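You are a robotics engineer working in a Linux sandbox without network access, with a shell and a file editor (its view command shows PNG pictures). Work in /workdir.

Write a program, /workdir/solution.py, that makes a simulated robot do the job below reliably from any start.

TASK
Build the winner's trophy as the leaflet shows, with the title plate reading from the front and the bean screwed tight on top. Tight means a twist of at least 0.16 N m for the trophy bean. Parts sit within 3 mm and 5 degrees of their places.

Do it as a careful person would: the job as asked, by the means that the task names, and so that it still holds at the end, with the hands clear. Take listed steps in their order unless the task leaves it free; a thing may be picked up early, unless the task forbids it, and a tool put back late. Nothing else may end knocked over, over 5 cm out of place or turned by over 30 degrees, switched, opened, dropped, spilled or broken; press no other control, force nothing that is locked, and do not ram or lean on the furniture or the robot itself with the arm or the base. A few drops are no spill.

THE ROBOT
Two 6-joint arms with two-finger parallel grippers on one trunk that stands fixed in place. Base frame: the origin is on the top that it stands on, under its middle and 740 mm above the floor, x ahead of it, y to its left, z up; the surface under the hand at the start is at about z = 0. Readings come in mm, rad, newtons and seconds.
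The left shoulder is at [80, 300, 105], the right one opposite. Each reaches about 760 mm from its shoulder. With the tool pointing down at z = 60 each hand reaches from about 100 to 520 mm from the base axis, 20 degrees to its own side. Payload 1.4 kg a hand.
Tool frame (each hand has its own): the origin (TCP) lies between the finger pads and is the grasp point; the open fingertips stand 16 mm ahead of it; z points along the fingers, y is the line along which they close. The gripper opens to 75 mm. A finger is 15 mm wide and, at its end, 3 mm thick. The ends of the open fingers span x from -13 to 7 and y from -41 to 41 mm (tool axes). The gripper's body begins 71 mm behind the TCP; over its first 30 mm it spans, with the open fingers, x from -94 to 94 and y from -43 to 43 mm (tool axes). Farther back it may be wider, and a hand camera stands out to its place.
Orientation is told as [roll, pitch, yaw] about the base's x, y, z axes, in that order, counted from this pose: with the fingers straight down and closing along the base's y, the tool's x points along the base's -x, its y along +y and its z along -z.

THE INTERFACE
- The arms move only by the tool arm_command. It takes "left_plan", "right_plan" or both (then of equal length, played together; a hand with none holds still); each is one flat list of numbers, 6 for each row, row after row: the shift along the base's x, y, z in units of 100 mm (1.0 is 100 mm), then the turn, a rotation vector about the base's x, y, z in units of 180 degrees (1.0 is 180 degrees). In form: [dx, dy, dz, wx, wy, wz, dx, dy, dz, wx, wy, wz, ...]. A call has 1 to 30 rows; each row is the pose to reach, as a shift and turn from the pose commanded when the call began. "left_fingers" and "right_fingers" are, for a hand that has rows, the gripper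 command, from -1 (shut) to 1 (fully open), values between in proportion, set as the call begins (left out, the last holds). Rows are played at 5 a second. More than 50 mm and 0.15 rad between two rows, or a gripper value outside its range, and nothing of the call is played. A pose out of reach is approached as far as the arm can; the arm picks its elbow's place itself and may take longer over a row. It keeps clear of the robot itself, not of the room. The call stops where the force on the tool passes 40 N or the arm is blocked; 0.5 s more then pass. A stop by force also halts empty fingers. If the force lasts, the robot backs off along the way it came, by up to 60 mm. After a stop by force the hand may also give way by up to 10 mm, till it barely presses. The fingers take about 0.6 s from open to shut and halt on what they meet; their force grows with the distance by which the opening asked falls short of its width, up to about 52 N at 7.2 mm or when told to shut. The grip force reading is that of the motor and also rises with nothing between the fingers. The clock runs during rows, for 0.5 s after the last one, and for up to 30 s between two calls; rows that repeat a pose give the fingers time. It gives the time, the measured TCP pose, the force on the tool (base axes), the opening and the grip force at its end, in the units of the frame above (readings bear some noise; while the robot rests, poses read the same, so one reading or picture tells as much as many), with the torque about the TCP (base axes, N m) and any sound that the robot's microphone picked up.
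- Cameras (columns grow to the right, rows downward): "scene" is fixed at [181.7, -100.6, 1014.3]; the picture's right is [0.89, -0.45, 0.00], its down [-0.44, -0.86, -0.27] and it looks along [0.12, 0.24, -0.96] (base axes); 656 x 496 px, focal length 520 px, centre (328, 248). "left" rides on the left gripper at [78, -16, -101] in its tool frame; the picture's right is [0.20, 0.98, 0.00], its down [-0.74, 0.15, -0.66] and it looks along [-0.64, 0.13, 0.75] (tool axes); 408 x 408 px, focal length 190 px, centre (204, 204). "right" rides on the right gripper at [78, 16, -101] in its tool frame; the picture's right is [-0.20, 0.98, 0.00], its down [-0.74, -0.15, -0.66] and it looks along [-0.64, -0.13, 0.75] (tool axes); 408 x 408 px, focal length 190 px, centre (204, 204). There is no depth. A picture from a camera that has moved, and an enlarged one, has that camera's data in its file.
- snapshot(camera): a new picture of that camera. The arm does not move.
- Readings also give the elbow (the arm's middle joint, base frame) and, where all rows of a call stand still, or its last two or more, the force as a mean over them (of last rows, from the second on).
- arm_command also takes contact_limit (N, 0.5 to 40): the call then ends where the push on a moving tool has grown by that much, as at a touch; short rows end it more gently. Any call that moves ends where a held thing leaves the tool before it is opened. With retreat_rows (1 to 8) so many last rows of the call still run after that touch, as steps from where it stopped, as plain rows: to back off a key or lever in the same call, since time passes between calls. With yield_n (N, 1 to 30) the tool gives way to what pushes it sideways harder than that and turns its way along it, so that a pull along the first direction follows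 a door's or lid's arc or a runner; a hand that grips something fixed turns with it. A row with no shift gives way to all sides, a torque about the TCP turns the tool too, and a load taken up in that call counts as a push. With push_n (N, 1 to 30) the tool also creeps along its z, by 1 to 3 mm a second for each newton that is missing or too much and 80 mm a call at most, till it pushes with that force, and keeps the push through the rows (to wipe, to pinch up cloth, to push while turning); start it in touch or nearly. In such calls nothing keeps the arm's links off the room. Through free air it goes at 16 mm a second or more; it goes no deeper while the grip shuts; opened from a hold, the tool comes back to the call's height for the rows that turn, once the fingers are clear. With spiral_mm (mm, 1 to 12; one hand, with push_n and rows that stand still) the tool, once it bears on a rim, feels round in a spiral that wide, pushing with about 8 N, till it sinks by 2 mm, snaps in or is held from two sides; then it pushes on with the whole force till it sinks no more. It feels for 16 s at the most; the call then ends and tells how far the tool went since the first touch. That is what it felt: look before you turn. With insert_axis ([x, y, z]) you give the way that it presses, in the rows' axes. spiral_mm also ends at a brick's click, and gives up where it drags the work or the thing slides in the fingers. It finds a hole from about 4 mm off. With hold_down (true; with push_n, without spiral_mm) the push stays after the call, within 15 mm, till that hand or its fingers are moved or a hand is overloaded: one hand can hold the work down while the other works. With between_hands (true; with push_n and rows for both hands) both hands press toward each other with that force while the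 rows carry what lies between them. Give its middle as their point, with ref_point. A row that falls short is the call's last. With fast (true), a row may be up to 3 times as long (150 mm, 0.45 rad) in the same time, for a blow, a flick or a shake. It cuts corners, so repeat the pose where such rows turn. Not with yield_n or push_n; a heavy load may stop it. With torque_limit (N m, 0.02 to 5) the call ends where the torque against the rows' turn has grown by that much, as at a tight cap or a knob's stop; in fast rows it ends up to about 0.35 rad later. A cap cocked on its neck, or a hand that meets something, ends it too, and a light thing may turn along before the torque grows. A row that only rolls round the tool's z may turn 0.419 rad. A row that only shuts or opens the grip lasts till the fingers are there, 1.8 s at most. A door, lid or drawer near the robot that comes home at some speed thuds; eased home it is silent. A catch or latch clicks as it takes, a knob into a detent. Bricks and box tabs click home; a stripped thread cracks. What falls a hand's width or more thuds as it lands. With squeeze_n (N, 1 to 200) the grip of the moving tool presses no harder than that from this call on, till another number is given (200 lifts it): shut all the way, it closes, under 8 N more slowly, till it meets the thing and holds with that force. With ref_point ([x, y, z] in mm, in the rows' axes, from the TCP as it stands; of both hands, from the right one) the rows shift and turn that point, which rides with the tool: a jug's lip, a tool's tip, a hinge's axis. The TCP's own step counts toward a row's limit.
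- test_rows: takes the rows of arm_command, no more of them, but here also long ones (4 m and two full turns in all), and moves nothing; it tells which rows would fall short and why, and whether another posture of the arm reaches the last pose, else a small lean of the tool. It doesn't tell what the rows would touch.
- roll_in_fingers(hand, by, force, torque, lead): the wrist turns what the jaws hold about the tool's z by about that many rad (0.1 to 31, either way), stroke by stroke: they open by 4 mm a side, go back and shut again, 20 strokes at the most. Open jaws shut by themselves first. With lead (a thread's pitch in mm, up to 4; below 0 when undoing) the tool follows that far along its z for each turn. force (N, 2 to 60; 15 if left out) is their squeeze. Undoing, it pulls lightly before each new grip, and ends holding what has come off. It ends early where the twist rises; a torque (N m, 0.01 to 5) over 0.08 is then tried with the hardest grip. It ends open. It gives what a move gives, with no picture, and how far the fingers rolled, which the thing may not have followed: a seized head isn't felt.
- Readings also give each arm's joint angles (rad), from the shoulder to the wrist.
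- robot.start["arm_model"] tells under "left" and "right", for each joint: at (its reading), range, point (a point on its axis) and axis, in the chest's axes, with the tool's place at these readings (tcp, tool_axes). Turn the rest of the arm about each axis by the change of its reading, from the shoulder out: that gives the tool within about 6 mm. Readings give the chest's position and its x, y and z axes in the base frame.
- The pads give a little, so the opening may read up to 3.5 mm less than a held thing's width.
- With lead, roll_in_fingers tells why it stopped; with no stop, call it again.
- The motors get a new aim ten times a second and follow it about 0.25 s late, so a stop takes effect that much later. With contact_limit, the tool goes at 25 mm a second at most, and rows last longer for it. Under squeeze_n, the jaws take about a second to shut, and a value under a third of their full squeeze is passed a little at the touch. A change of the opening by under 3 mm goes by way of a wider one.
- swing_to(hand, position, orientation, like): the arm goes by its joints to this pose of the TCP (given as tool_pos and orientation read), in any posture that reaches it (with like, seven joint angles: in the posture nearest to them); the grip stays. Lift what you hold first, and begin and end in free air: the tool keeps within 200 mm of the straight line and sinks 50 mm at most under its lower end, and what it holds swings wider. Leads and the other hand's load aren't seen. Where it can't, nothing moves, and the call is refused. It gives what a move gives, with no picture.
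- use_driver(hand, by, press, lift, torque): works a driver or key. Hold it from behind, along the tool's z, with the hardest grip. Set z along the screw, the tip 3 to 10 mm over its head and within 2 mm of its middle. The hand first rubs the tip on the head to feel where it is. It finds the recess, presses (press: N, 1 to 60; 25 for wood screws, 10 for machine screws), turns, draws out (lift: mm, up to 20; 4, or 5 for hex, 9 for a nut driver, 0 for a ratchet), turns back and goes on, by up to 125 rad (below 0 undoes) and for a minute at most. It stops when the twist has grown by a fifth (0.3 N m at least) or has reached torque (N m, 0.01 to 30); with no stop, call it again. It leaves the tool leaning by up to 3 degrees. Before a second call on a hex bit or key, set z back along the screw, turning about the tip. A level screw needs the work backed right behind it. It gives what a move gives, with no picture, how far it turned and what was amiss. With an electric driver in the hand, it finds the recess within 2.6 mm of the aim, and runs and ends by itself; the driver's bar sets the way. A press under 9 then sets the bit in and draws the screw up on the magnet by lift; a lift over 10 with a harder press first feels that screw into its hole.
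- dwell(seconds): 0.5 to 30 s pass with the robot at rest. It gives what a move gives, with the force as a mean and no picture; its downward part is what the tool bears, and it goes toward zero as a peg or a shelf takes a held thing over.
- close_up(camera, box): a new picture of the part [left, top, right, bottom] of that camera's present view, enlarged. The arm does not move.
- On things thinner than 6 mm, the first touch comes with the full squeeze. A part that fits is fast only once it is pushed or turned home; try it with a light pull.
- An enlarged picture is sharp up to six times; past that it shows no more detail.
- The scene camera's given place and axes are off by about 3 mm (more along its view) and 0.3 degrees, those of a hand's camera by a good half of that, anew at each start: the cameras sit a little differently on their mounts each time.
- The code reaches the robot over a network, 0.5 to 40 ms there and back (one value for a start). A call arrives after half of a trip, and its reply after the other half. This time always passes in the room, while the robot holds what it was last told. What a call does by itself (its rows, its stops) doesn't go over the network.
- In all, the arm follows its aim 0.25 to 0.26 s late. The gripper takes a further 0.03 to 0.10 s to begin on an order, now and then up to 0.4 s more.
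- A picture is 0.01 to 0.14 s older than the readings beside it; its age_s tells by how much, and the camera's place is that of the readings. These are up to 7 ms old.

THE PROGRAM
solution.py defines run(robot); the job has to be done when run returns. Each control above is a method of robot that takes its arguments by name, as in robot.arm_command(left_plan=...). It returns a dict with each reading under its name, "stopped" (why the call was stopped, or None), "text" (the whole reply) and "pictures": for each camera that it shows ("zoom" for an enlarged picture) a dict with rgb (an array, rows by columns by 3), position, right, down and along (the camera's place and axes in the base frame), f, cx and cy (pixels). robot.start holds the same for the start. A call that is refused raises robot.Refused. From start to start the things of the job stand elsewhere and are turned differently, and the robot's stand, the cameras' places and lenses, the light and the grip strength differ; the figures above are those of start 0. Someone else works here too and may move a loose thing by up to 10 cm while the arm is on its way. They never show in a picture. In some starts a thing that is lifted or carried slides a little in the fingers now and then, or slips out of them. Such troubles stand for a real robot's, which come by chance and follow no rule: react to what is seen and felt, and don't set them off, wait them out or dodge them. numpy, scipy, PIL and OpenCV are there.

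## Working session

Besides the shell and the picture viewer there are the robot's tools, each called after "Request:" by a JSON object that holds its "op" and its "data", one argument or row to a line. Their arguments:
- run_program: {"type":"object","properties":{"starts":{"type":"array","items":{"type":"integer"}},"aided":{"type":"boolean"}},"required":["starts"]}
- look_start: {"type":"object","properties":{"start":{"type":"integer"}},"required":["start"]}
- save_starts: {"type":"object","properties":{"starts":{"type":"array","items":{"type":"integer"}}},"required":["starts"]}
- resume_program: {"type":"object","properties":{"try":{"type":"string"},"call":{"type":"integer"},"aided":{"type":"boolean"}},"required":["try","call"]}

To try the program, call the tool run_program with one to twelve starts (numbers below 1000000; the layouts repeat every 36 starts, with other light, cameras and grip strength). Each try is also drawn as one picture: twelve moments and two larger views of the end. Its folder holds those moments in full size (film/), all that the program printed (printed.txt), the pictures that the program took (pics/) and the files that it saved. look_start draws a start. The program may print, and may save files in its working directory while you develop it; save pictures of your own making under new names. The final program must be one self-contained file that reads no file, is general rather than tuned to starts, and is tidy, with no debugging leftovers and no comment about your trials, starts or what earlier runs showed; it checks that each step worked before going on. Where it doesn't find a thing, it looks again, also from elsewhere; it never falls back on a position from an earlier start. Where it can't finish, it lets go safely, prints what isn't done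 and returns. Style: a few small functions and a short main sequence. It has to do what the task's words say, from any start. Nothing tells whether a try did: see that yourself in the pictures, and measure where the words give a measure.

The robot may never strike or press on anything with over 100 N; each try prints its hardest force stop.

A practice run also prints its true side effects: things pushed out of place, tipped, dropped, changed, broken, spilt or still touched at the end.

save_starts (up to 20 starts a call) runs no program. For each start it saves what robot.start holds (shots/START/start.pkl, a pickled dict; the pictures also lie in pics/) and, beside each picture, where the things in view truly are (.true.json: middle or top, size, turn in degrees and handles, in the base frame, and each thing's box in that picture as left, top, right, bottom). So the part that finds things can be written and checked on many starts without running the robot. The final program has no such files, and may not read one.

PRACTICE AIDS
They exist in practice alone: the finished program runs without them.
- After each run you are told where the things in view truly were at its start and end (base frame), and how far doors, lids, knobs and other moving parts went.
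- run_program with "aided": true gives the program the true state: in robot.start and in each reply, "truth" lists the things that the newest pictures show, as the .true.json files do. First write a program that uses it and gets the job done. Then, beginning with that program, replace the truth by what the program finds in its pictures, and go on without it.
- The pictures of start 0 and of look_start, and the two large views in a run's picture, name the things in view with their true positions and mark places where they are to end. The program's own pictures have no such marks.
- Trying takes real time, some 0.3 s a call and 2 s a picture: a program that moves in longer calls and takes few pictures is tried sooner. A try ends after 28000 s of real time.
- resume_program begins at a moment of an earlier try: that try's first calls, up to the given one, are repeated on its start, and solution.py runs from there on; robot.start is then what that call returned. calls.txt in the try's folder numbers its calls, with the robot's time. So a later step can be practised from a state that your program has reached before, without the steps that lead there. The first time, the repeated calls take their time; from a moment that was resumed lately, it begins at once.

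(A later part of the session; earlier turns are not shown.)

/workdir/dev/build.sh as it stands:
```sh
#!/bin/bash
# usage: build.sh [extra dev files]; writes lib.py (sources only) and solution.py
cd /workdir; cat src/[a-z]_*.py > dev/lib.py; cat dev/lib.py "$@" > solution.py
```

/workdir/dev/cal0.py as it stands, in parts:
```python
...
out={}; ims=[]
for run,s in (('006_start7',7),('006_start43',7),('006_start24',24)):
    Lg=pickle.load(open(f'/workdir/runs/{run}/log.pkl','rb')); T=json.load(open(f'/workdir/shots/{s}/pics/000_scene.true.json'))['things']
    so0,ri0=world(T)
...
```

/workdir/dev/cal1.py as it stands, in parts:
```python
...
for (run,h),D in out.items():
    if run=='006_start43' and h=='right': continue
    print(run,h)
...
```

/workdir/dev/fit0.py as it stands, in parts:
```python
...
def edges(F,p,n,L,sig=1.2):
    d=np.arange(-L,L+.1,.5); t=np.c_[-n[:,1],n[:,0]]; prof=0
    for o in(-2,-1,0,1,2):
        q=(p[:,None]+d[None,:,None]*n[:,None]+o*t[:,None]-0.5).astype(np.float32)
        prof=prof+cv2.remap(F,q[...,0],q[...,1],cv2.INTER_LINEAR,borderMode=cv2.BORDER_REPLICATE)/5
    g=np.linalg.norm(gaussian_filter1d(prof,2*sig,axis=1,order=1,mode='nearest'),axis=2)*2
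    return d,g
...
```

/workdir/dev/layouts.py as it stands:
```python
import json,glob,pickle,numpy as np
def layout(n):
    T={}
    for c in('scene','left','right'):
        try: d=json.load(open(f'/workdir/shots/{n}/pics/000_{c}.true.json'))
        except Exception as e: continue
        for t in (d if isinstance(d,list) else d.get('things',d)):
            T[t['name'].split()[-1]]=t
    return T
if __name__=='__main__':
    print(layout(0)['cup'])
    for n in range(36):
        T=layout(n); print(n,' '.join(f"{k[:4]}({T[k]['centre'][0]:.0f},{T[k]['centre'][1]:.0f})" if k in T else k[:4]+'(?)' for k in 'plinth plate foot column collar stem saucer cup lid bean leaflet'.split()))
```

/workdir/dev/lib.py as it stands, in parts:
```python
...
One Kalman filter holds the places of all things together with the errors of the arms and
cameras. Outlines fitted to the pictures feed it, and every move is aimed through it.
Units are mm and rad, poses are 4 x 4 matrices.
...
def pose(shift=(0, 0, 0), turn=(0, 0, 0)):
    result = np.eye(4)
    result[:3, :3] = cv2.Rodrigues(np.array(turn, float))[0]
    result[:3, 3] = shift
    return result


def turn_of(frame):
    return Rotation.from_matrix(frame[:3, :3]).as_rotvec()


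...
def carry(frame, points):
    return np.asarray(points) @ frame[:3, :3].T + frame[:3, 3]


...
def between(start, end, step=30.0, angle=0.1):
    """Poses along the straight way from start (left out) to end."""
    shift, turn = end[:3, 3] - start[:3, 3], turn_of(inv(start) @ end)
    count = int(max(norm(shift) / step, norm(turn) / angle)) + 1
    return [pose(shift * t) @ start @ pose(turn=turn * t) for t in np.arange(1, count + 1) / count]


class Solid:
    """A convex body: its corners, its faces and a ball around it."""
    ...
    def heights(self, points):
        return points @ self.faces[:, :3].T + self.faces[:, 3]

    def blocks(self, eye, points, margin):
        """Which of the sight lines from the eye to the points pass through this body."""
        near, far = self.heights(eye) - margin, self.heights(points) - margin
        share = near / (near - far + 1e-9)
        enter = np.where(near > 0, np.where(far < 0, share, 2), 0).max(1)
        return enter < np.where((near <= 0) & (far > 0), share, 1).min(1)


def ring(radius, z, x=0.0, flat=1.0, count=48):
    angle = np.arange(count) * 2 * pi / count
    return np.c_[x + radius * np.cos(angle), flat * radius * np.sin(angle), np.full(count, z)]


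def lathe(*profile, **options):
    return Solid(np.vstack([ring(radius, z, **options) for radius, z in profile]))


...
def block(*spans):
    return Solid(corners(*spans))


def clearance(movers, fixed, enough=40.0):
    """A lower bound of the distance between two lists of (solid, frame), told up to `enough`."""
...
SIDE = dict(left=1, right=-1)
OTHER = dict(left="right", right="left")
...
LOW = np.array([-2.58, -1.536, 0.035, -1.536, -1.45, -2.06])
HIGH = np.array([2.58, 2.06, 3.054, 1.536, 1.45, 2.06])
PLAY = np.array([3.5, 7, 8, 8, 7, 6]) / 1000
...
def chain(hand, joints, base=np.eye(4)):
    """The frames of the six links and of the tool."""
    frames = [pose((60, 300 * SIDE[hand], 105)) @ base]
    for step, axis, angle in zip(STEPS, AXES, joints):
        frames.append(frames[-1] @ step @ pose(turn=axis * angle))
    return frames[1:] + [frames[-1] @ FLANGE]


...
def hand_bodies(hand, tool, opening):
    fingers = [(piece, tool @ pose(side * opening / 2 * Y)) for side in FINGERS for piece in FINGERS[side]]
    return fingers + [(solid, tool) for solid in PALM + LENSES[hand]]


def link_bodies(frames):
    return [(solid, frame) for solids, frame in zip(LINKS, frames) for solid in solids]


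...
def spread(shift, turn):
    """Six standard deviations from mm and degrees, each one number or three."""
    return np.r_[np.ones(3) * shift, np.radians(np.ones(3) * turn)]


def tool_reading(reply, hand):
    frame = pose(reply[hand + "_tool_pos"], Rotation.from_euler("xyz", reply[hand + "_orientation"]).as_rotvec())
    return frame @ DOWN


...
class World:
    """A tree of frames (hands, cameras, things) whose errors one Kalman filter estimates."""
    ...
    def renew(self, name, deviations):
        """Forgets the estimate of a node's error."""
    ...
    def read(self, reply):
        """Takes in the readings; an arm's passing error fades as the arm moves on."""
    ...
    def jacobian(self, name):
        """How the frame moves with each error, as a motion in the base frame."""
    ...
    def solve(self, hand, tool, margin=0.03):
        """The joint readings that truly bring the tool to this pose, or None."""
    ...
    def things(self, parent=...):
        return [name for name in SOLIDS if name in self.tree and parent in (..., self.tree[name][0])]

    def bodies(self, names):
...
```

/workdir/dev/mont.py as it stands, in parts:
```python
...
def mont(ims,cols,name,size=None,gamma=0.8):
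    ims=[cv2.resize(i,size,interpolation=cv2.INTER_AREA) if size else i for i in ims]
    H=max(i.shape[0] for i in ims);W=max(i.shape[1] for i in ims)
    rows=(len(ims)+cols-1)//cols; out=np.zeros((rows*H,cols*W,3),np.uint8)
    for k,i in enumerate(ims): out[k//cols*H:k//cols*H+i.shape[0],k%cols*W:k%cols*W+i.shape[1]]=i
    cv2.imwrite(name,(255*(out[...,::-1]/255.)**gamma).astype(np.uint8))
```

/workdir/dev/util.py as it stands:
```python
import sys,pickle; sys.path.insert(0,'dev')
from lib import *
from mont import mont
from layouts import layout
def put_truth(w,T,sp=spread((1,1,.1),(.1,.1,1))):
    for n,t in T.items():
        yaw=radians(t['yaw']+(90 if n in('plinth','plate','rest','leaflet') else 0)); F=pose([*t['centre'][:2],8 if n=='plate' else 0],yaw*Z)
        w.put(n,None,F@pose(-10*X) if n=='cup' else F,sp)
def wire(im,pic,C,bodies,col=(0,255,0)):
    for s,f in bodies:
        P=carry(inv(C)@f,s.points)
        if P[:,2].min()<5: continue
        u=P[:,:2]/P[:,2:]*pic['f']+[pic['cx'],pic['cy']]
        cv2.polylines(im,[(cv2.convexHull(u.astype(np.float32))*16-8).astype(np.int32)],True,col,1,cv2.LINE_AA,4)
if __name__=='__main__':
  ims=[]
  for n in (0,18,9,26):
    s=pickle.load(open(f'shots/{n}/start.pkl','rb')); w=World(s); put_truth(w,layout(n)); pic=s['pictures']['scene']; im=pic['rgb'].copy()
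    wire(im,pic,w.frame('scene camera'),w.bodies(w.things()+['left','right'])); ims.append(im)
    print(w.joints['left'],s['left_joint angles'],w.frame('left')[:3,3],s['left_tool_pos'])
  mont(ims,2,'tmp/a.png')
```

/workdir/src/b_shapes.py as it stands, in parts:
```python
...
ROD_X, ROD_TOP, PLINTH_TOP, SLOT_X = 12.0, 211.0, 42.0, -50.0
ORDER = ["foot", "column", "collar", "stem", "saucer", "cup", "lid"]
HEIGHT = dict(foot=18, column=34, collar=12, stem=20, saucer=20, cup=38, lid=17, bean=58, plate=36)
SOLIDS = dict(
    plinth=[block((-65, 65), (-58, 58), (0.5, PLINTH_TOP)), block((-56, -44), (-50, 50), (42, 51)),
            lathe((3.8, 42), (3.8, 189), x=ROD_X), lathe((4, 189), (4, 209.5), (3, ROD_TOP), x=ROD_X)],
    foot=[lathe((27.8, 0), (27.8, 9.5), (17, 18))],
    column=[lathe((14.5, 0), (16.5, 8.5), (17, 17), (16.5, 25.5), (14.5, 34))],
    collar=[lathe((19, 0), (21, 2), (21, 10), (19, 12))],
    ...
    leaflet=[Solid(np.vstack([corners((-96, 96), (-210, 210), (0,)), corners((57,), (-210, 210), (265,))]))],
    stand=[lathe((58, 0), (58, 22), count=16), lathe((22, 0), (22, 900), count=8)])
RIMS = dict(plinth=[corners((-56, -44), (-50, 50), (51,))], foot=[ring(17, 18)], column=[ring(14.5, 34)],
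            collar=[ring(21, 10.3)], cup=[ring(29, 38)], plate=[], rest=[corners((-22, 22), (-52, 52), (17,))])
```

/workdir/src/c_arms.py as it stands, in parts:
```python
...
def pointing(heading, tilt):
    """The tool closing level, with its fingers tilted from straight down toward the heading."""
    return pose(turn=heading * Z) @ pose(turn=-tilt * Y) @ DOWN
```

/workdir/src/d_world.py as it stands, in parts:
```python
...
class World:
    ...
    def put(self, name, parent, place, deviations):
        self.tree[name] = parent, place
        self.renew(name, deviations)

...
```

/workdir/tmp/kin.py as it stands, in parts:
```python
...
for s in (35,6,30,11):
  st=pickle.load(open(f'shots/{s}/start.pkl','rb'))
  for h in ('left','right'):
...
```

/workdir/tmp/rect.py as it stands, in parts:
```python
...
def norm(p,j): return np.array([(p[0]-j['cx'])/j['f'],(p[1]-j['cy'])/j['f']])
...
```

View /workdir/tmp/a.png

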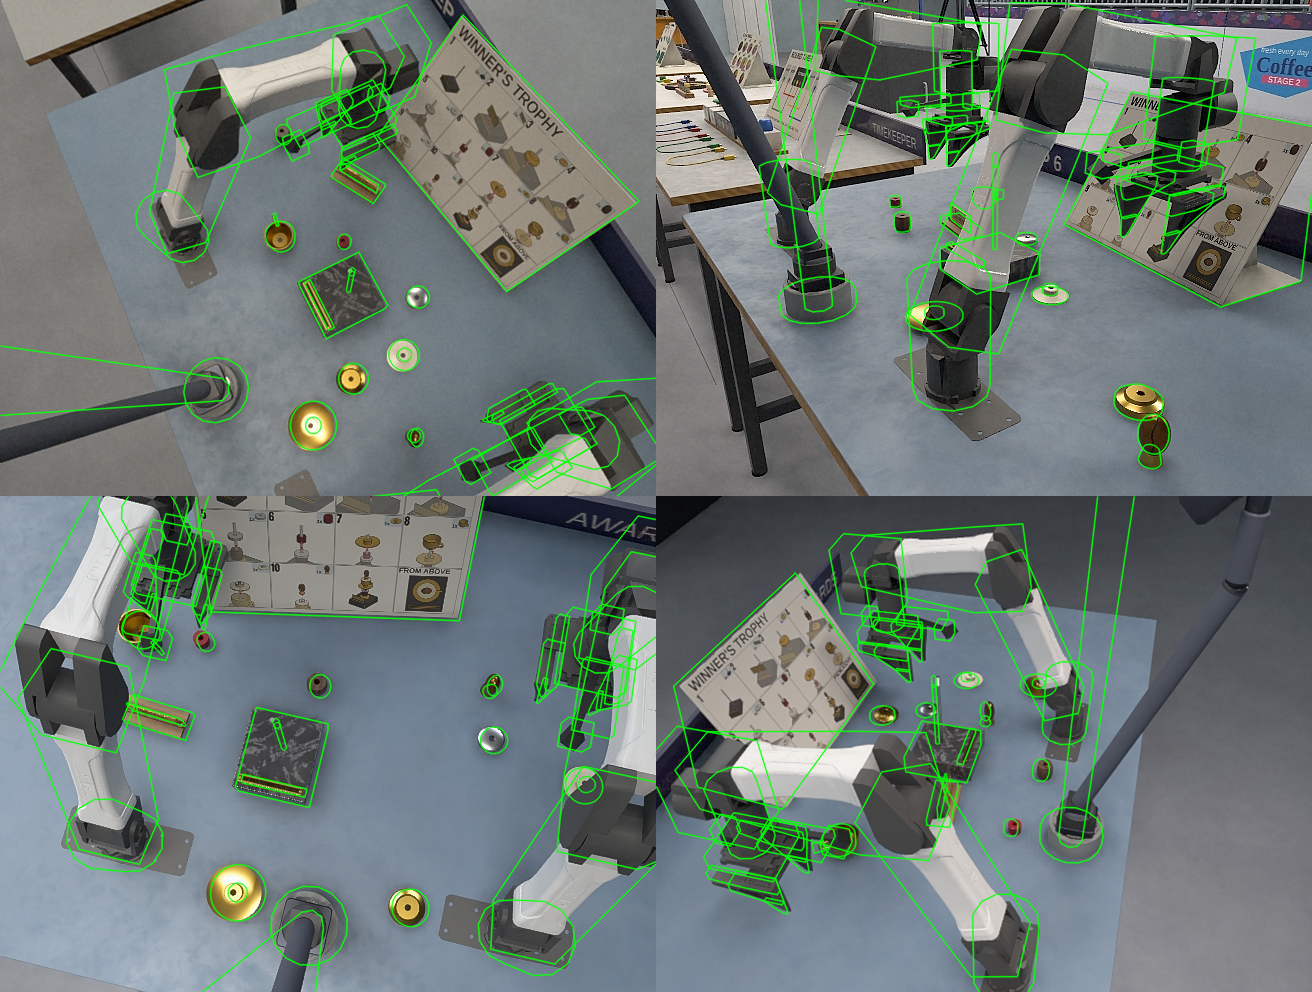

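```bash
cd /workdir/src; python3 - <<'E'
s=open('b_shapes.py').read()
s=s.replace("stand=[lathe((58, 0), (58, 22), count=16), lathe((22, 0), (22, 900), count=8)])","stand=[lathe((52, 0), (52, 40), count=16), Solid(np.vstack([ring(36, 40, count=8), ring(30, 750, -300, count=8)]))])")
open('b_shapes.py','w').write(s)
E
cat > e_outlines.py <<'E'
# ---------------------------------------------------------------- fitting outlines

CHANNELS = np.array([[1 / 3, 1.0, -0.6], [1 / 3, 0, 1.2], [1 / 3, -1.0, -0.6]], np.float32)


class View:
    """One picture, good for as long as its camera has not moved."""

    def __init__(self, world, camera, picture):
        self.world, self.camera, self.rgb = world, camera + " camera", picture["rgb"]
        self.focal, self.centre = picture["f"], np.array([picture["cx"], picture["cy"]])
        self.size = np.array(self.rgb.shape[1::-1])
        self.colour = self.rgb.astype(np.float32) @ CHANNELS

    def project(self, points):
        """Pixels and depths of points in the base frame."""
        local = carry(inv(self.world.frame(self.camera)), points)
        return local[..., :2] / np.maximum(local[..., 2:], 1) * self.focal + self.centre, local[..., 2]

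    def within(self, pixels, border=3):
        return ((pixels > border) & (pixels < self.size - border)).all(-1)

    def slopes(self, points):
        """How the pixels change with the points: n x 2 x 3."""
        pixels, depth = self.project(points)
        axes = self.world.frame(self.camera)[:3, :3].T
        return (self.focal * axes[:2] - (pixels - self.centre)[..., None] * axes[2]) / depth[:, None, None]


def hidden(eye, points, bodies, margin):
    """Which points some body hides from the eye."""
    result = np.zeros(len(points), bool)
    rays = (points - eye) / norm(points - eye, axis=1, keepdims=True)
    for solid, frame in bodies:
        middle = carry(frame, solid.middle) - eye
        near = (norm(np.cross(rays, middle), axis=1) < solid.radius + abs(margin)) & ~result
        if near.any() and solid.heights(carry(inv(frame), eye)).max() > margin:
            result[near] = solid.blocks(carry(inv(frame), eye), carry(inv(frame), points[near]), margin)
    return result


def border(view, points, step):
    """Points along the picture's outline of a convex shape, with their outward normals."""
    pixels, depth = view.project(points)
    if depth.min() < 10 or np.abs(pixels).max() > 2e4:
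        return np.zeros((0, 3)), np.zeros((0, 2))
    a = cv2.convexHull(pixels.astype(np.float32), returnPoints=False).ravel()
    b = np.roll(a, -1)
    sides = pixels[b] - pixels[a]
    ends = np.r_[0, np.cumsum(norm(sides, axis=1))]
    marks = np.arange(step / 2, ends[-1], step)
    side = np.searchsorted(ends, marks) - 1
    length = np.diff(ends)[side, None]
    share = (marks - ends[side])[:, None] / length
    keep = view.within(pixels[a[side]] + share * sides[side])
    near, far = (1 - share) / depth[a[side], None], share / depth[b[side], None]
    spots = (near * points[a[side]] + far * points[b[side]]) / (near + far)
    return spots[keep], (sides[side, ::-1] * (1, -1) / length)[keep]


def outline(view, name, step=5):
    """The visible edges of a thing: points in its own frame, and their normals in the picture."""
    world = view.world
    frame, eye = world.frame(name), world.frame(view.camera)[:3, 3]
    own, found = world.bodies([name]), []
    shapes = [(solid.points, [body for body in own if body[0] is not solid], 0.4) for solid, _ in own]
    for points, rest, margin in shapes + [(rim, own, -0.3) for rim in RIMS.get(name, [])]:
        spots, normals = border(view, carry(frame, points), step)
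        found.append(np.c_[spots, normals][~hidden(eye, spots, rest, margin)])
    found = np.vstack(found)
    found = found[~hidden(eye, found[:, :3], world.bodies(n for n in world.things() if n != name), 0.7)]
    found = found[~hidden(eye, found[:, :3], world.bodies(SIDE), 1.5)]
    return carry(inv(frame), found[:, :3]), found[:, 3:]


def best_shift(view, pixels, normals, doubt):
    """The shift in the picture, within its doubt, that lays the outline on the strongest edges."""
    reach = np.minimum(3.5 * np.sqrt(np.diag(doubt)) + 4, 150)
    stride = max(1.0, reach.max() / 30)
    blurred = cv2.GaussianBlur(view.colour, (0, 0), 0.6 + 0.7 * stride)
    scale = stride / (blurred[..., :1] + 25) / 8
    across, along = (cv2.Sobel(blurred, -1, *order) * scale for order in ((1, 0), (0, 1)))
    shifts = np.stack(np.meshgrid(*[np.arange(-r, r, stride) for r in reach]), -1).reshape(-1, 2)
    few = slice(None, None, len(pixels) // 150 + 1)
    spots = pixels[few] + shifts[:, None]
    u, v = np.clip(spots, 0, view.size - 1).astype(int).transpose(2, 0, 1)
    a, b, (nu, nv) = across[v, u], along[v, u], normals[few].T[..., None].astype(np.float32)
    edge = np.maximum(norm(a * nu + b * nv, axis=2) - norm(b * nu - a * nv, axis=2), 0) * view.within(spots)
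    far = np.einsum("ni,ij,nj->n", shifts, inv(doubt + 4 * np.eye(2)), shifts)
    return shifts[np.argmax((edge / (edge + 0.04)).mean(1) - 0.006 * far)]


def nearest_edges(view, pixels, normals, width):
    """For each outline point the offset of the likeliest edge along its normal, and that edge's strength."""
    offsets = np.arange(-3 * width - 2, 3 * width + 2.1, 0.5)
    line = pixels[:, None] + offsets[:, None] * normals[:, None] - 0.5
    profile = sum(cv2.remap(view.colour, (line + k * normals[:, None, ::-1] * (1, -1)).astype(np.float32), None,
                            cv2.INTER_LINEAR, borderMode=cv2.BORDER_REPLICATE) for k in range(-2, 3)) / 5
    slope = norm(gaussian_filter1d(profile, 2.2, axis=1, order=1, mode="nearest"), axis=2)
    slope *= 2 / (profile[..., 0].mean(1, keepdims=True) + 25)
    before, here, after = slope[:, :-2], slope[:, 1:-1], slope[:, 2:]
    strength = here ** 2 / (here ** 2 + 0.025 ** 2) * ((here >= before) & (here > after))
    choice = (strength * here ** 0.3 * np.exp(-offsets[1:-1] ** 2 / (2 * width ** 2))).argmax(1)
    before, here, after, strength = (a[np.arange(len(pixels)), choice] for a in (before, here, after, strength))
    return offsets[choice + 1] + np.clip((before - after) / (before - 2 * here + after - 1e-9), -1, 1) / 4, strength


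def fit(view, name, needed=0.5):
    """Lays a thing's outline on the picture and, if it sits well, lets the filter learn from that.

    Gives the share of the outline that lies on edges, or None if too little of it is in sight.
    """
    world = view.world
    spots, normals = outline(view, name)
    if len(spots) < 12:
        return None
    points = carry(world.frame(name), spots)
    middle = points.mean(0)
    slope = view.slopes(middle[None])[0]
    per_mm = norm(slope[0])
    shift = best_shift(view, view.project(points)[0], normals, slope @ world.doubt(name, view.camera, middle) @ slope.T)
    world.renew("outline", [hypot(0.25, 0.1 * per_mm)])
    prior, noise = world.state.copy(), hypot(0.4, 0.15 * per_mm)
    for count, width in enumerate((4, 4, 3, 2.5, 2, 1.5, 1.5, 1.5)):
        width = max(width, width * per_mm / 4)
        if count in (1, 4):
            spots, normals = outline(view, name)
            if len(spots) < 12:
                world.state = prior
                return None
        points = carry(world.frame(name), spots)
        lead = (normals @ shift if count == 0 else 0) + world.state[world.slots["outline"]]
        pixels = view.project(points)[0] + (shift if count == 0 else normals * lead)
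        offset, strength = nearest_edges(view, pixels, normals, width)
        weight = strength / (1 + (offset / (0.7 * width)) ** 2) ** 2
        weight *= min(1, 20 / (weight.sum() + 1e-9)) / noise ** 2
        pull = np.einsum("ni,nij->nj", normals, view.slopes(points))
        rows = np.c_[pull, np.cross(points, pull), np.ones(len(pull))]
        motion = np.vstack([world.jacobian(name) - world.jacobian(view.camera), np.arange(len(prior)) == 0])
        info = rows.T @ (rows * weight[:, None])
        gain = world.cov @ motion.T @ inv(np.eye(7) + info @ motion @ world.cov @ motion.T)
        miss = offset + (lead if count == 0 else 0) + rows @ (motion @ (world.state - prior))
        world.state = prior + gain @ (rows.T @ (weight * miss))
    share = np.mean((np.abs(offset) < 0.8 * width) & (strength > 0.4))
    if share < needed:
        world.state = prior
    else:
        cov = world.cov - gain @ info @ motion @ world.cov
        world.cov = (cov + cov.T) / 2
    return share


E
cat > g_motion.py <<'E'
# ---------------------------------------------------------------- moving

class Trouble(Exception):
    """A step did not work out."""


FLOOR = (block((-900, 1200), (-1200, 1200), (-50, 0)), np.eye(4))


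class Space:
    """Tells how far an arm, with what it holds, stays from everything else."""

    def __init__(self, world, hand, opening=None, ignore=(), load=None, floor=None):
        self.world, self.hand = world, hand
        self.opening = world.opening[hand] if opening is None else opening
        load = {name: inv(world.frame(hand)) @ world.frame(name) for name in world.things(hand)} if load is None else load
        self.load = [(solid, grip) for name, grip in load.items() for solid in SOLIDS[name]]
        self.fixed = world.bodies(n for n in world.things() + [OTHER[hand]] if n not in (*ignore, *load))
        self.floor = [] if floor is None else [(FLOOR[0], pose(floor * Z))]

    def room(self, joints, enough=40.0):
        frames = self.world.links(self.hand, joints)
        hand = hand_bodies(self.hand, frames[6], self.opening) + [(s, frames[6] @ grip) for s, grip in self.load]
        links = link_bodies(frames)
        enough = clearance(hand + links[1:], self.fixed, enough)
        enough = clearance(hand + links[3:], self.floor, enough)
        return clearance(hand, links[:2], enough)

    def open_way(self, start, end, margin):
        count = int(np.abs(end - start) @ (560, 560, 480, 260, 200, 140) / 25) + 1
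        return all(self.room(start + (end - start) * t, margin) >= margin for t in np.linspace(0, 1, count + 1)[::-1])

    def route(self, start, goal, margin):
        """Corners of a free way between two postures, from two trees that grow toward each other."""
        chance, trees = np.random.default_rng(0), [[[start]], [[goal]]]
        high = np.array([0, -0.25, 1.5, 0.9, 0, 0])
        for count in range(400):
            grown, other = trees[count % 2], trees[1 - count % 2]
            way = grown[0]
            if count:
                aim = start + (goal - start) * chance.random(6)
                aim += (high - aim) * chance.random() * (0, 1, 1, 1, 1, 1) + chance.normal(0, 0.1 + count / 500, 6)
                way = min(grown, key=lambda w: norm(w[-1] - aim))
                aim = way[-1] + (np.clip(aim, LOW + 0.05, HIGH - 0.05) - way[-1]) * chance.uniform(0.4, 1)
                if not self.open_way(way[-1], aim, margin):
                    continue
                way = way + [aim]
                grown.append(way)
            rest = min(other, key=lambda w: norm(w[-1] - way[-1]))
            if self.open_way(way[-1], rest[-1], margin):
                return self.shortened((way + rest[::-1])[::-1 if count % 2 else 1], margin)
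        raise Trouble(f"the {self.hand} arm finds no free way")

    def shortened(self, way, margin):
        if len(way) < 3:
            return way
        skip = next(i for i in range(len(way) - 1, 0, -1) if i == 1 or self.open_way(way[0], way[i], margin))
        return way[:1] + self.shortened(way[skip:], margin)


class Rig:
    """The robot, moved and read through the filter."""

    def __init__(self, robot):
        self.robot, self.reply, self.world = robot, robot.start, World(robot.start)
        self.slack = {hand: np.zeros(6) for hand in SIDE}
        self.lenses = {name: View(self.world, name, picture) for name, picture in robot.start["pictures"].items()}

    def call(self, control, **arguments):
        try:
            reply = getattr(self.robot, control)(**arguments)
        except self.robot.Refused as refusal:
            raise Trouble(f"{control} was refused: {refusal}") from refusal
        if "left_tool_pos" in reply:
            self.reply = reply
            self.world.read(reply)
        return reply

    def play(self, hand, postures, **options):
        """Runs through joint postures, leading each joint by its friction. Gives the reason for a stop, if any."""
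        for first in range(0, len(postures), 29):
            last, slack, rows = self.world.joints[hand], self.slack[hand], []
            origin = chain(hand, last + slack)[6]
            for joints in postures[first:first + 29]:
                slack, last = np.clip(slack + 6 * (joints - last), -PLAY, PLAY), joints
                aim = chain(hand, joints + slack)[6]
                rows.append(np.r_[(aim - origin)[:3, 3] / 100, turn_of(aim @ inv(origin)) / pi])
            reply = self.call("arm_command", **{hand + "_plan": np.ravel(rows + rows[-1:]).tolist()}, **options)
            self.slack[hand] = slack
            if reply["stopped"]:
                self.slack[hand] = np.zeros(6)
                return reply["stopped"]
        return None

    def line(self, hand, *tools, step=25.0, **options):
        """Moves the tool along straight lines."""
        corners_ = [self.world.frame(hand), *tools]
        postures = [self.world.solve(hand, tool, 0.0) for a, b in zip(corners_, tools) for tool in between(a, b, step, 0.08)]
        if any(joints is None for joints in postures):
            raise Trouble(f"the {hand} arm cannot reach along its way")
        return self.play(hand, postures, **options)

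    def travel(self, hand, goal, **options):
        """Moves to a posture by a way that keeps clear of everything and well above the loose parts."""
        start, space = self.world.joints[hand], Space(self.world, hand, floor=50)
        margin = min(space.room(start), space.room(goal), 28.0) * 0.8 - 0.5
        way, postures = space.route(start, goal, margin), []
        for a, b in zip(way, way[1:]):
            ends = [chain(hand, a + (b - a) * t)[6] for t in np.linspace(0, 1, 11)]
            count = 2 + int(10 * max(max(norm((p - q)[:3, 3]) / 32, norm(turn_of(p @ inv(q))) / 0.1)
                                     for p, q in zip(ends, ends[1:])))
            postures += [a + (b - a) * t for t in np.arange(1, count + 1) / count]
        if self.play(hand, postures, **options):
            raise Trouble(f"the {hand} arm was stopped on its way: {self.reply['stopped']}")

    def fingers(self, hand, opening, squeeze=200):
        self.play(hand, [self.world.joints[hand]] * (6 if opening == 0 else 2),
                  squeeze_n=squeeze, **{hand + "_fingers": min(opening / 37.5 - 1, 1)})
        return self.world.opening[hand]

    def view(self, camera, point=None, radius=0.0):
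        """A new picture; with a point, enlarged round it. None if that is out of the camera's field."""
        if point is None:
            return View(self.world, camera, self.call("snapshot", camera=camera)["pictures"][camera])
        lens = self.lenses[camera]
        pixel, depth = lens.project(point)
        if depth < 30 or not lens.within(pixel):
            return None
        half = lens.size / 2 * np.clip(2 * radius * lens.focal / depth / lens.size.min(), 1 / 6, 1)
        middle = np.clip(pixel, half, lens.size - half)
        box = [int(round(value)) for value in (*(middle - half), *(middle + half))]
        return View(self.world, camera, self.call("close_up", camera=camera, box=box)["pictures"]["zoom"])

    def measure(self, camera, name, spot=None, radius=None, also=(), needed=0.5):
        """Takes a close look at a thing, or at a spot on it, and fits it and the things named."""
        points = np.vstack([solid.points for solid in SOLIDS[name]])
        middle = (points.min(0) + points.max(0)) / 2
        point = carry(self.world.frame(name), middle if spot is None else spot)
        doubt = np.sqrt(np.linalg.eigvalsh(self.world.doubt(name, camera + " camera", point))[1])
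        view = self.view(camera, point, (radius or 1.15 * norm(points - middle, axis=1).max()) + 3 * doubt + 3)
        if view is None:
            return None
        share = fit(view, name, needed)
        for other in also:
            fit(view, other, needed)
        return share


E
cd /workdir; dev/build.sh; cat > tmp/t1.py <<'E'
import sys,pickle,time; sys.path.insert(0,'dev')
from util import *
import lib
def overlay(view,names):
    im=view.rgb.copy()
    for n in names:
        sp,_=outline(view,n,8)
        for p in view.project(carry(view.world.frame(n),sp))[0]: cv2.circle(im,(int(p[0]*16-8),int(p[1]*16-8)),16,(0,255,0),-1,cv2.LINE_AA,4)
    return im
ims=[]
for run,s in (('006_start24',24),('006_start43',7)):
    Lg=pickle.load(open(f'/workdir/runs/{run}/log.pkl','rb')); st=pickle.load(open(f'shots/{s}/start.pkl','rb'))
    st=dict(Lg[2]['r']); st['pictures']={'scene':Lg[0]['pic']}
    w=None
    for h in SIDE:
        l=[l for l in Lg if l['cam']==h][0]; st[h+'_tool_pos']=l['r'][h+'_tool_pos']; st[h+'_orientation']=l['r'][h+'_orientation']; st['pictures'][h]=l['pic']
    w=World(st); T=layout(s); put_truth(w,T,spread((3,3,.1),(.1,.1,2)))
    for i,l in enumerate(Lg):
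        w.read(l['r']); v=View(w,l['cam'],l['pic']); t=time.time(); out=[]
        for n in ['plinth']+ORDER+['bean']:
            p0=v.project(w.frame(n)[:3,3])[0]; sh=fit(v,n); d=norm(v.project(w.frame(n)[:3,3])[0]-p0)*v.project(w.frame(n)[:3,3])[1]/v.focal
            if sh is not None: out.append('%s %.2f/%.1f'%(n[:3],sh,d))
        if i%2 and i%6==3 or i<4: print(i,l['cam'],'%.1fs'%(time.time()-t),' '.join(out))
        if i in(1,3,9,27,35,41): ims.append(overlay(v,w.things()))
    print({n:(w.frame(n)[:2,3]-T[n]['centre'][:2]).round(1).tolist() for n in ['plinth']+ORDER+['bean']})
mont(ims,4,'tmp/a.png',(380,380))
E
python3 tmp/t1.py
```

```text
0 scene 0.3s pli 0.88/6.2 foo 0.75/5.7 col 1.00/4.5 col 0.95/2.6 sau 1.00/2.8 cup 0.97/5.1 lid 0.89/1.4
1 scene 0.2s pli 0.95/0.3 lid 0.96/0.2
2 left 0.6s pli 0.95/36.9 foo 1.00/6.3 col 0.86/2.0 sau 1.00/0.3 cup 1.00/3.4 lid 0.94/2.1 bea 1.00/0.9
3 left 0.3s pli 0.86/0.7 foo 0.90/1.1 sau 0.81/0.7 lid 0.76/1.1 bea 0.96/0.8
9 left 0.4s pli 0.84/0.1 foo 0.90/0.6 sau 1.00/0.1 cup 1.00/0.3 lid 0.87/0.3 bea 1.00/0.5
15 left 0.3s pli 0.89/0.1 foo 0.89/0.6 sau 1.00/0.0 cup 1.00/0.1 lid 0.96/0.2 bea 1.00/0.1
21 left 0.3s pli 0.89/0.0 foo 0.93/0.3 sau 0.92/0.1 lid 0.85/0.1 bea 1.00/0.1
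27 right 0.4s pli 0.81/0.5 col 1.00/1.5 col 0.75/0.9 ste 1.00/2.5 sau 0.86/0.5 cup 0.63/0.5
33 right 0.4s pli 0.92/0.1 col 1.00/0.5 col 0.84/0.2 sau 0.97/0.2 cup 0.82/0.1
39 right 0.5s pli 0.87/0.1 col 1.00/0.8 col 0.79/0.5 ste 1.00/0.2 sau 0.79/0.1 cup 0.77/0.1
45 right 0.4s pli 0.84/0.2 col 0.93/0.2 col 0.78/0.2 ste 0.88/0.0 sau 0.88/0.1 cup 0.68/0.1
{'plinth': [-1.6, 0.8], 'foot': [-0.6, -2.9], 'column': [-1.6, 4.2], 'collar': [1.1, 1.6], 'stem': [-2.9, 4.9], 'saucer': [-3.6, 1.0], 'cup': [5.5, 6.2], 'lid': [-2.1, -0.8], 'bean': [-1.8, -1.9]}
0 scene 0.4s pli 0.90/3.2 foo 0.93/4.6 col 0.91/1.5 col 0.84/3.2 sau 0.97/2.3 cup 0.93/2.4 bea 1.00/2.9
1 scene 0.2s pli 0.95/0.5 sau 1.00/0.1 cup 0.89/0.3
2 left 0.5s pli 0.94/26.5 foo 0.87/1.7 col 1.00/0.3 ste 1.00/4.1 sau 0.98/1.1 cup 1.00/1.3
3 left 0.3s pli 0.87/0.9 col 0.84/1.1 sau 0.89/0.3 cup 0.85/0.3
9 left 0.6s pli 0.83/0.1 foo 0.92/0.1 col 0.96/0.2 col 0.89/0.5 sau 1.00/0.1 cup 0.76/0.0 lid 1.00/3.2 bea 1.00/0.2
15 left 0.4s pli 0.80/0.1 foo 0.85/0.1 col 0.95/0.1 col 0.92/0.2 sau 1.00/0.0 cup 0.81/0.2 bea 1.00/0.1
21 left 0.3s pli 0.87/0.0 col 0.84/0.3 sau 0.98/0.0 cup 0.87/0.1
27 right 0.2s pli 0.82/0.2 ste 1.00/1.0 sau 1.00/0.1 cup 0.79/0.4
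33 right 0.2s pli 0.90/0.2 sau 0.90/0.1 cup 0.75/0.1
39 right 0.3s pli 0.86/0.1 ste 1.00/0.2 sau 0.98/0.2 cup 0.77/0.1
45 right 0.2s pli 0.75/0.2 ste 1.00/0.3 sau 0.96/0.0 cup 0.76/0.0
{'plinth': [-0.8, 2.0], 'foot': [-1.8, -0.5], 'column': [-1.8, 1.1], 'collar': [1.3, 1.1], 'stem': [-1.8, 3.2], 'saucer': [-2.4, 1.9], 'cup': [-5.2, 10.8], 'lid': [-1.1, -9.7], 'bean': [0.3, -1.6]}
```

View /workdir/tmp/a.png

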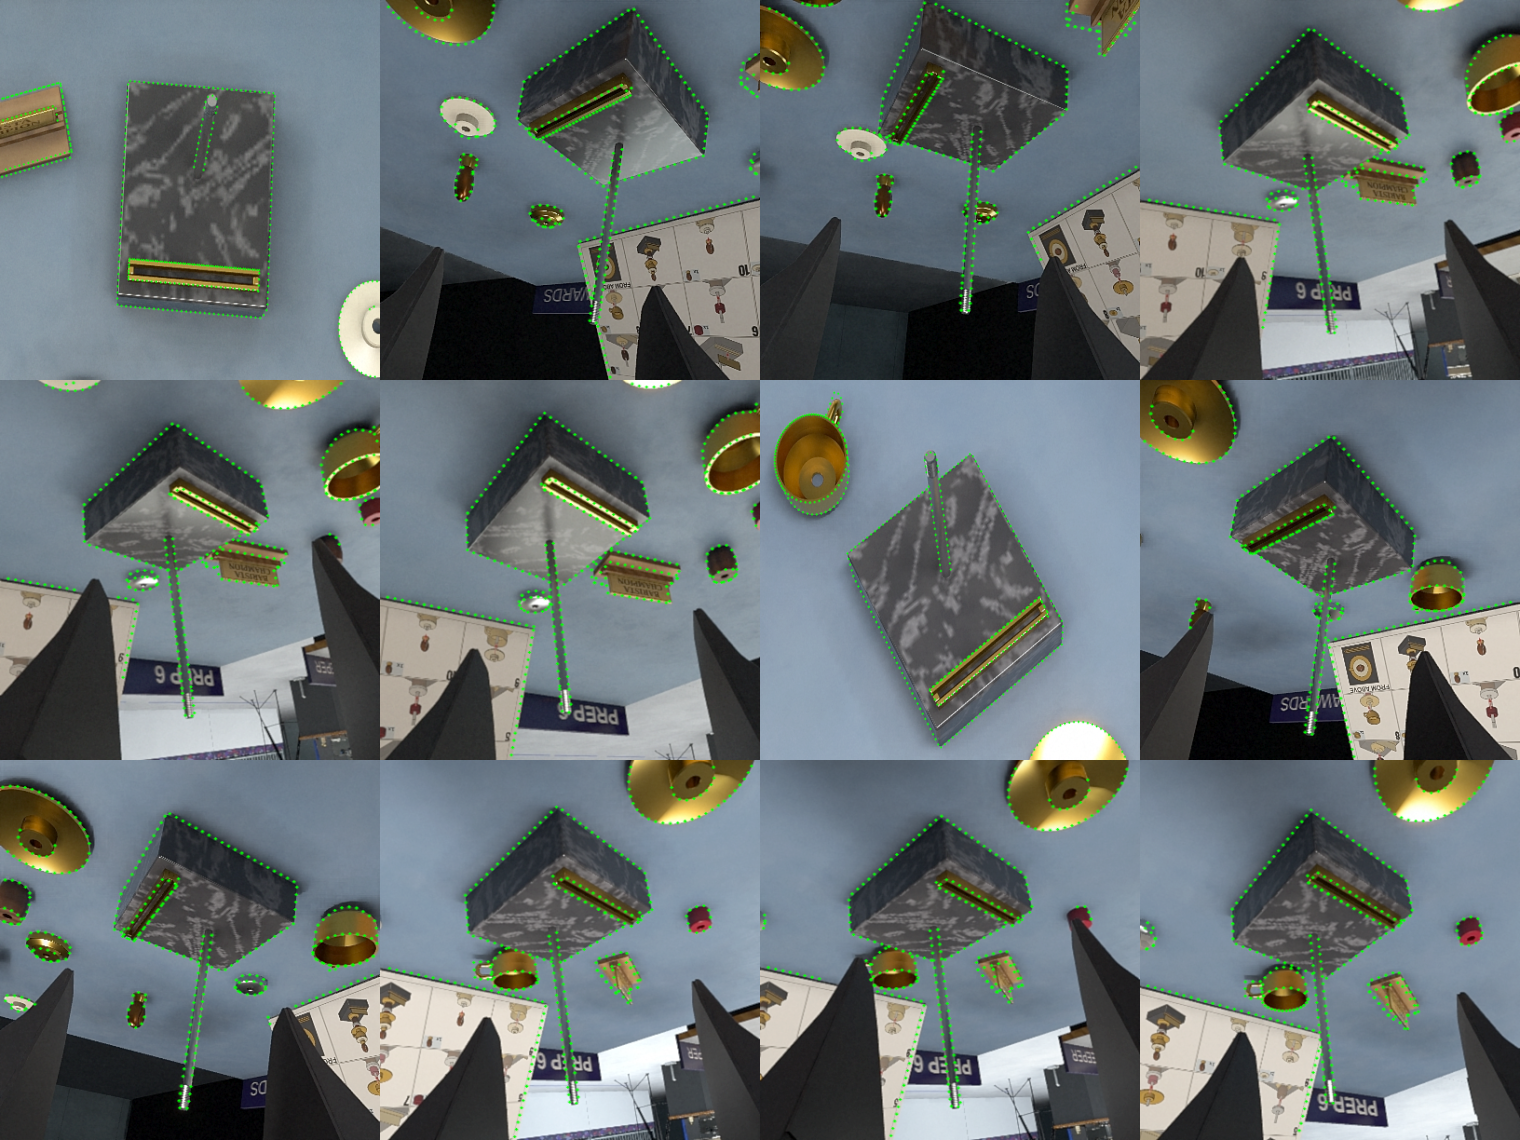

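```bash
cd /workdir; df -h . | tail -1; du -sh runs; cat > src/h_views.py <<'E'
# ---------------------------------------------------------------- choosing where to look from

def bearing(hand, point):
    return atan2(point[1] - 300 * SIDE[hand], point[0] - 60)


def lookouts(world, hand, point, distances, tilts, swings=(0, 20, -20, 40, -40, 65, -65, 90, -90)):
    """Free postures from which the hand's camera has a clear sight of the point, best first."""
    space, mount = Space(world, hand, floor=50), world.tree[hand + " camera"][1][:3, 3]
    screens = world.bodies(n for n in ("leaflet", "stand", OTHER[hand]) if n in world.slots)
    for swing, distance, tilt in itertools.product(swings, distances, tilts):
        axes = pointing(bearing(hand, point) + radians(swing), radians(tilt))
        tool = pose(point - carry(axes, mount + distance * np.array([-0.26, 0.1 * SIDE[hand], 0.96]))) @ axes
        joints = world.solve(hand, tool, 0.06)
        if joints is not None and space.room(joints) > 28 and not hidden(carry(tool, mount), point[None], screens, 10)[0]:
            yield joints


def rise(rig, hand):
    """From wherever the hand starts, straight up and then back to a high posture."""
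    tool = rig.world.frame(hand)
    heading = bearing(hand, tool[:3, 3])
    back = -30 * np.array([np.cos(heading), np.sin(heading), 0]) * (norm(tool[:2, 3] - (60, 300 * SIDE[hand])) > 300)
    rig.line(hand, pose((*(tool[:3, 3] + back)[:2], 270)) @ pointing(heading, radians(45)))


E
cat > dev/hooks.py <<'E'
# ======== development hooks
import pickle, time, traceback
np.set_printoptions(precision=2,suppress=True,linewidth=170)
LOG=[]; NOTES=open('notes.txt','w'); SHOTS=[]; TRUTH={}; NCALL=[0]
def note(*a): print('[%d]'%NCALL[0],*a,file=NOTES,flush=True)
_call=Rig.call
def call(self,control,**k):
    r=_call(self,control,**k); NCALL[0]+=1
    for t in r.get('truth') or []: TRUTH[t['name'].split()[-1]]=t
    e={a:b for a,b in r.items() if a not in('pictures','text')}; e['pics']={c:{a:b for a,b in p.items() if a!='rgb'} for c,p in (r.get('pictures') or {}).items()}
    LOG.append(dict(n=NCALL[0],control=control,args=k,r=e,tree={n:(v[0],self.world.frame(n)) for n,v in self.world.tree.items()} if e['pics'] else None,hands={h:self.world.frame(h) for h in SIDE}))
    if r.get('stopped'): note('STOPPED',r['stopped'])
    for a in r:
        if 'reach' in a or 'sound' in a or 'heard' in a or 'clear' in a: note('!!',a,r[a])
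    return r
Rig.call=call
_fit=fit
def fit(view,name,needed=0.5):
    w=view.world; mid=lambda: carry(w.frame(name),(0,0,HEIGHT.get(name,20)/2)); rel=lambda: carry(inv(w.frame(view.camera)),mid())
    a=rel(); s=_fit(view,name,needed); b=rel()
    if s is not None:
        ray=a/norm(a); d=b-a; LOG[-1].setdefault('fits',[]).append((name,s,s>=needed))
        note('   fit',view.camera[:-7],name,'share %.2f side %.1f depth %.1f (d %.0f f %.0f)'%(s,norm(d-ray*(d@ray)),d@ray,norm(a),view.focal))
        if not hasattr(view,'im'): view.im=view.rgb.copy(); SHOTS.append((NCALL[0],view.im))
        sp,_=outline(view,name,9)
        for p in view.project(carry(w.frame(name),sp))[0]: cv2.circle(view.im,(int(p[0]*16-8),int(p[1]*16-8)),16,(0,255,0) if s>=needed else (255,0,0),-1,cv2.LINE_AA,4)
    return s
def put_truth(w,T,sp=spread((4,4,.1),(.1,.1,3))):
    for n,t in T.items():
        yaw=radians(t['yaw']+(90 if n in('plinth','plate','rest','leaflet') else 0)); F=pose([*t['centre'][:2],8 if n=='plate' else 0],yaw*Z)
        w.put(n,None,F@pose(-10*X) if n=='cup' else F,sp)
def finish(robot):
    st={a:b for a,b in robot.start.items() if a!='pictures'}; st['pictures']=robot.start['pictures']
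    pickle.dump(dict(start=st,log=LOG,shots=[(n,cv2.imencode('.jpg',im[...,::-1],[1,88])[1]) for n,im in SHOTS]),open('log.pkl','wb'))
def guarded(body):
    def run(robot):
        for t in robot.start.get('truth') or []: TRUTH[t['name'].split()[-1]]=t
        try: body(robot)
        except Exception: traceback.print_exc(limit=-4)
        finally: finish(robot)
    return run
E
cat > dev/e5.py <<'E'
def body(robot):
    rig=Rig(robot); w=rig.world; rng=np.random.default_rng(0)
    for h in SIDE: rise(rig,h)
    rig.view('scene'); [rig.view(h) for h in SIDE]
    put_truth(w,TRUTH); note(list(TRUTH))
    for n in w.things():
        if n not in('leaflet','stand'): rig.measure('scene',n)
    for h in SIDE:
        home=w.joints[h].copy()
        for o in (75,30,0,75):
            rig.fingers(h,o)
            for s in ((1,-1) if o>40 else (0,)): rig.view(h,carry(w.frame(h),(0,s*o/2,4)),30)
        for k in range(4):
            c=list(lookouts(w,h,carry(w.frame('plinth'),(0,0,90)),(rng.uniform(230,330),),(15,30,45,60)))
            if not c: continue
            rig.travel(h,c[rng.integers(len(c))]); rig.call('dwell',seconds=.5)
            rig.measure(h,'plinth',also=[n for n in w.things() if n not in('plinth','leaflet','stand')])
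            rig.measure(h,'plinth',(ROD_X,0,200),25); rig.measure(h,'plinth',(SLOT_X,0,46),58)
        for n in w.things():
            if n in('plinth','leaflet','stand','rest'): continue
            p=carry(w.frame(n),(0,0,10))
            if norm(p[:2]-(60,300*SIDE[h]))>480: continue
            for k in range(2):
                c=list(lookouts(w,h,p,(190,250),(5,20,35,50)))
                if not c: continue
                rig.travel(h,c[rng.integers(len(c))]); rig.call('dwell',seconds=.5)
                rig.measure(h,n); v=rig.view(h)
                for m in w.things():
                    if m not in(n,'leaflet','stand') and norm((w.frame(m)-w.frame(h))[:3,3])<300: fit(v,m)
        rig.travel(h,np.array([SIDE[h]*.3,-.3,1.4,1.,0,0]))
run=guarded(body)
E
dev/build.sh dev/hooks.py dev/e5.py
```

```text
/dev/vda        252G  1.9G   80G   3% /
359M	runs
```

Request:
{"op": "run_program", "data": {
  "starts": [0,19,28],
  "aided": true
}}

```text
start 0: the program ran to its end; ended at 194 s after 169 calls; force stops 0; side effects: none; picture: runs/012_start0/film.png
truly, at the start (base frame, mm): title plate middle [432.0, 252.0, 26.0], turned -61.0 degrees; trophy foot middle [237.0, -98.0, 9.0], turned -177.0 degrees; trophy column middle [338.0, 414.0, 17.0], turned 112.0 degrees; trophy collar middle [423.0, -18.0, 6.0], turned 132.0 degrees; trophy stem middle [345.0, 147.0, 10.0], turned -50.0 degrees; trophy saucer middle [133.0, -138.0, 10.0], turned -102.0 degrees; trophy cup middle [236.0, 219.0, 19.0], turned 79.0 degrees; trophy lid middle [344.0, -103.0, 9.0], turned 103.0 degrees; trophy bean middle [289.0, -239.0, 29.0], turned -129.0 degrees; plate rest middle [432.0, 252.0, 9.0], turned -61.0 degrees; trophy plinth middle [290.0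, 50.0, 105.0], turned -90.0 degrees; leaflet middle [648.0, 135.0, 133.0], turned -81.0 degrees
truly, at the end (base frame, mm): title plate middle [432.0, 252.0, 26.0], turned -61.0 degrees; trophy foot middle [163.0, -61.0, 9.0], turned -177.0 degrees; trophy column middle [338.0, 414.0, 17.0], turned 112.0 degrees; trophy collar middle [423.0, -18.0, 6.0], turned 132.0 degrees; trophy stem middle [345.0, 147.0, 10.0], turned -50.0 degrees; trophy saucer middle [133.0, -138.0, 10.0], turned -102.0 degrees; trophy cup middle [236.0, 219.0, 19.0], turned 79.0 degrees; trophy lid middle [344.0, -103.0, 9.0], turned 103.0 degrees; trophy bean middle [289.0, -239.0, 29.0], turned -129.0 degrees; plate rest middle [432.0, 252.0, 9.0], turned -61.0 degrees

start 19: the program ran to its end; ended at 197 s after 168 calls; force stops 0; side effects: none; picture: runs/012_start19/film.png
truly, at the start (base frame, mm): title plate middle [350.0, 213.0, 26.0], turned -66.0 degrees; trophy foot middle [201.0, -209.0, 9.0], turned 7.0 degrees; trophy column middle [406.0, 124.0, 17.0], turned -90.0 degrees; trophy collar middle [414.0, -159.0, 6.0], turned 60.0 degrees; trophy stem middle [239.0, 127.0, 10.0], turned 127.0 degrees; trophy saucer middle [403.0, 19.0, 10.0], turned 8.0 degrees; trophy cup middle [206.0, 232.0, 19.0], turned 148.0 degrees; trophy lid middle [357.0, -360.0, 9.0], turned 175.0 degrees; trophy bean middle [316.0, -212.0, 29.0], turned -118.0 degrees; plate rest middle [350.0, 213.0, 9.0], turned -66.0 degrees; leaflet middle [603.0, 46.0, 133.0], turned -93.0 degrees; trophy plinth middle [240.0, 0.0, 105.0], turned -90.0 degrees
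truly, at the end (base frame, mm): title plate middle [350.0, 213.0, 26.0], turned -66.0 degrees; trophy foot middle [201.0, -209.0, 9.0], turned 7.0 degrees; trophy column middle [406.0, 124.0, 17.0], turned -90.0 degrees; trophy collar middle [414.0, -159.0, 6.0], turned 60.0 degrees; trophy stem middle [239.0, 127.0, 10.0], turned 127.0 degrees; trophy saucer middle [403.0, 19.0, 10.0], turned 8.0 degrees; trophy cup middle [206.0, 232.0, 19.0], turned 148.0 degrees; trophy lid middle [357.0, -360.0, 9.0], turned 175.0 degrees; trophy bean middle [316.0, -212.0, 29.0], turned -118.0 degrees; plate rest middle [350.0, 213.0, 9.0], turned -66.0 degrees

start 28: the program ran to its end; ended at 166 s after 151 calls; force stops 0; side effects: none; picture: runs/012_start28/film.png
truly, at the start (base frame, mm): title plate middle [305.0, 136.0, 26.0], turned -92.0 degrees; trophy foot middle [254.0, -420.0, 9.0], turned -21.0 degrees; trophy column middle [465.0, 46.0, 17.0], turned -124.0 degrees; trophy collar middle [423.0, -218.0, 6.0], turned -66.0 degrees; trophy stem middle [386.0, 353.0, 10.0], turned 150.0 degrees; trophy saucer middle [153.0, -174.0, 10.0], turned 158.0 degrees; trophy cup middle [222.0, 249.0, 19.0], turned 21.0 degrees; trophy lid middle [498.0, -315.0, 9.0], turned 109.0 degrees; trophy bean middle [458.0, -434.0, 29.0], turned 63.0 degrees; plate rest middle [305.0, 136.0, 9.0], turned -92.0 degrees; trophy plinth middle [290.0, -50.0, 105.0], turned -90.0 degrees; leaflet middle [657.0, -47.0, 133.0], turned -90.0 degrees
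truly, at the end (base frame, mm): title plate middle [305.0, 136.0, 26.0], turned -92.0 degrees; trophy column middle [465.0, 46.0, 17.0], turned -124.0 degrees; trophy collar middle [423.0, -218.0, 6.0], turned -66.0 degrees; trophy stem middle [386.0, 353.0, 10.0], turned 150.0 degrees; trophy saucer middle [153.0, -174.0, 10.0], turned 158.0 degrees; trophy cup middle [222.0, 249.0, 19.0], turned 21.0 degrees; trophy lid middle [498.0, -315.0, 9.0], turned 109.0 degrees; trophy bean middle [458.0, -434.0, 29.0], turned 63.0 degrees; plate rest middle [305.0, 136.0, 9.0], turned -92.0 degrees
```

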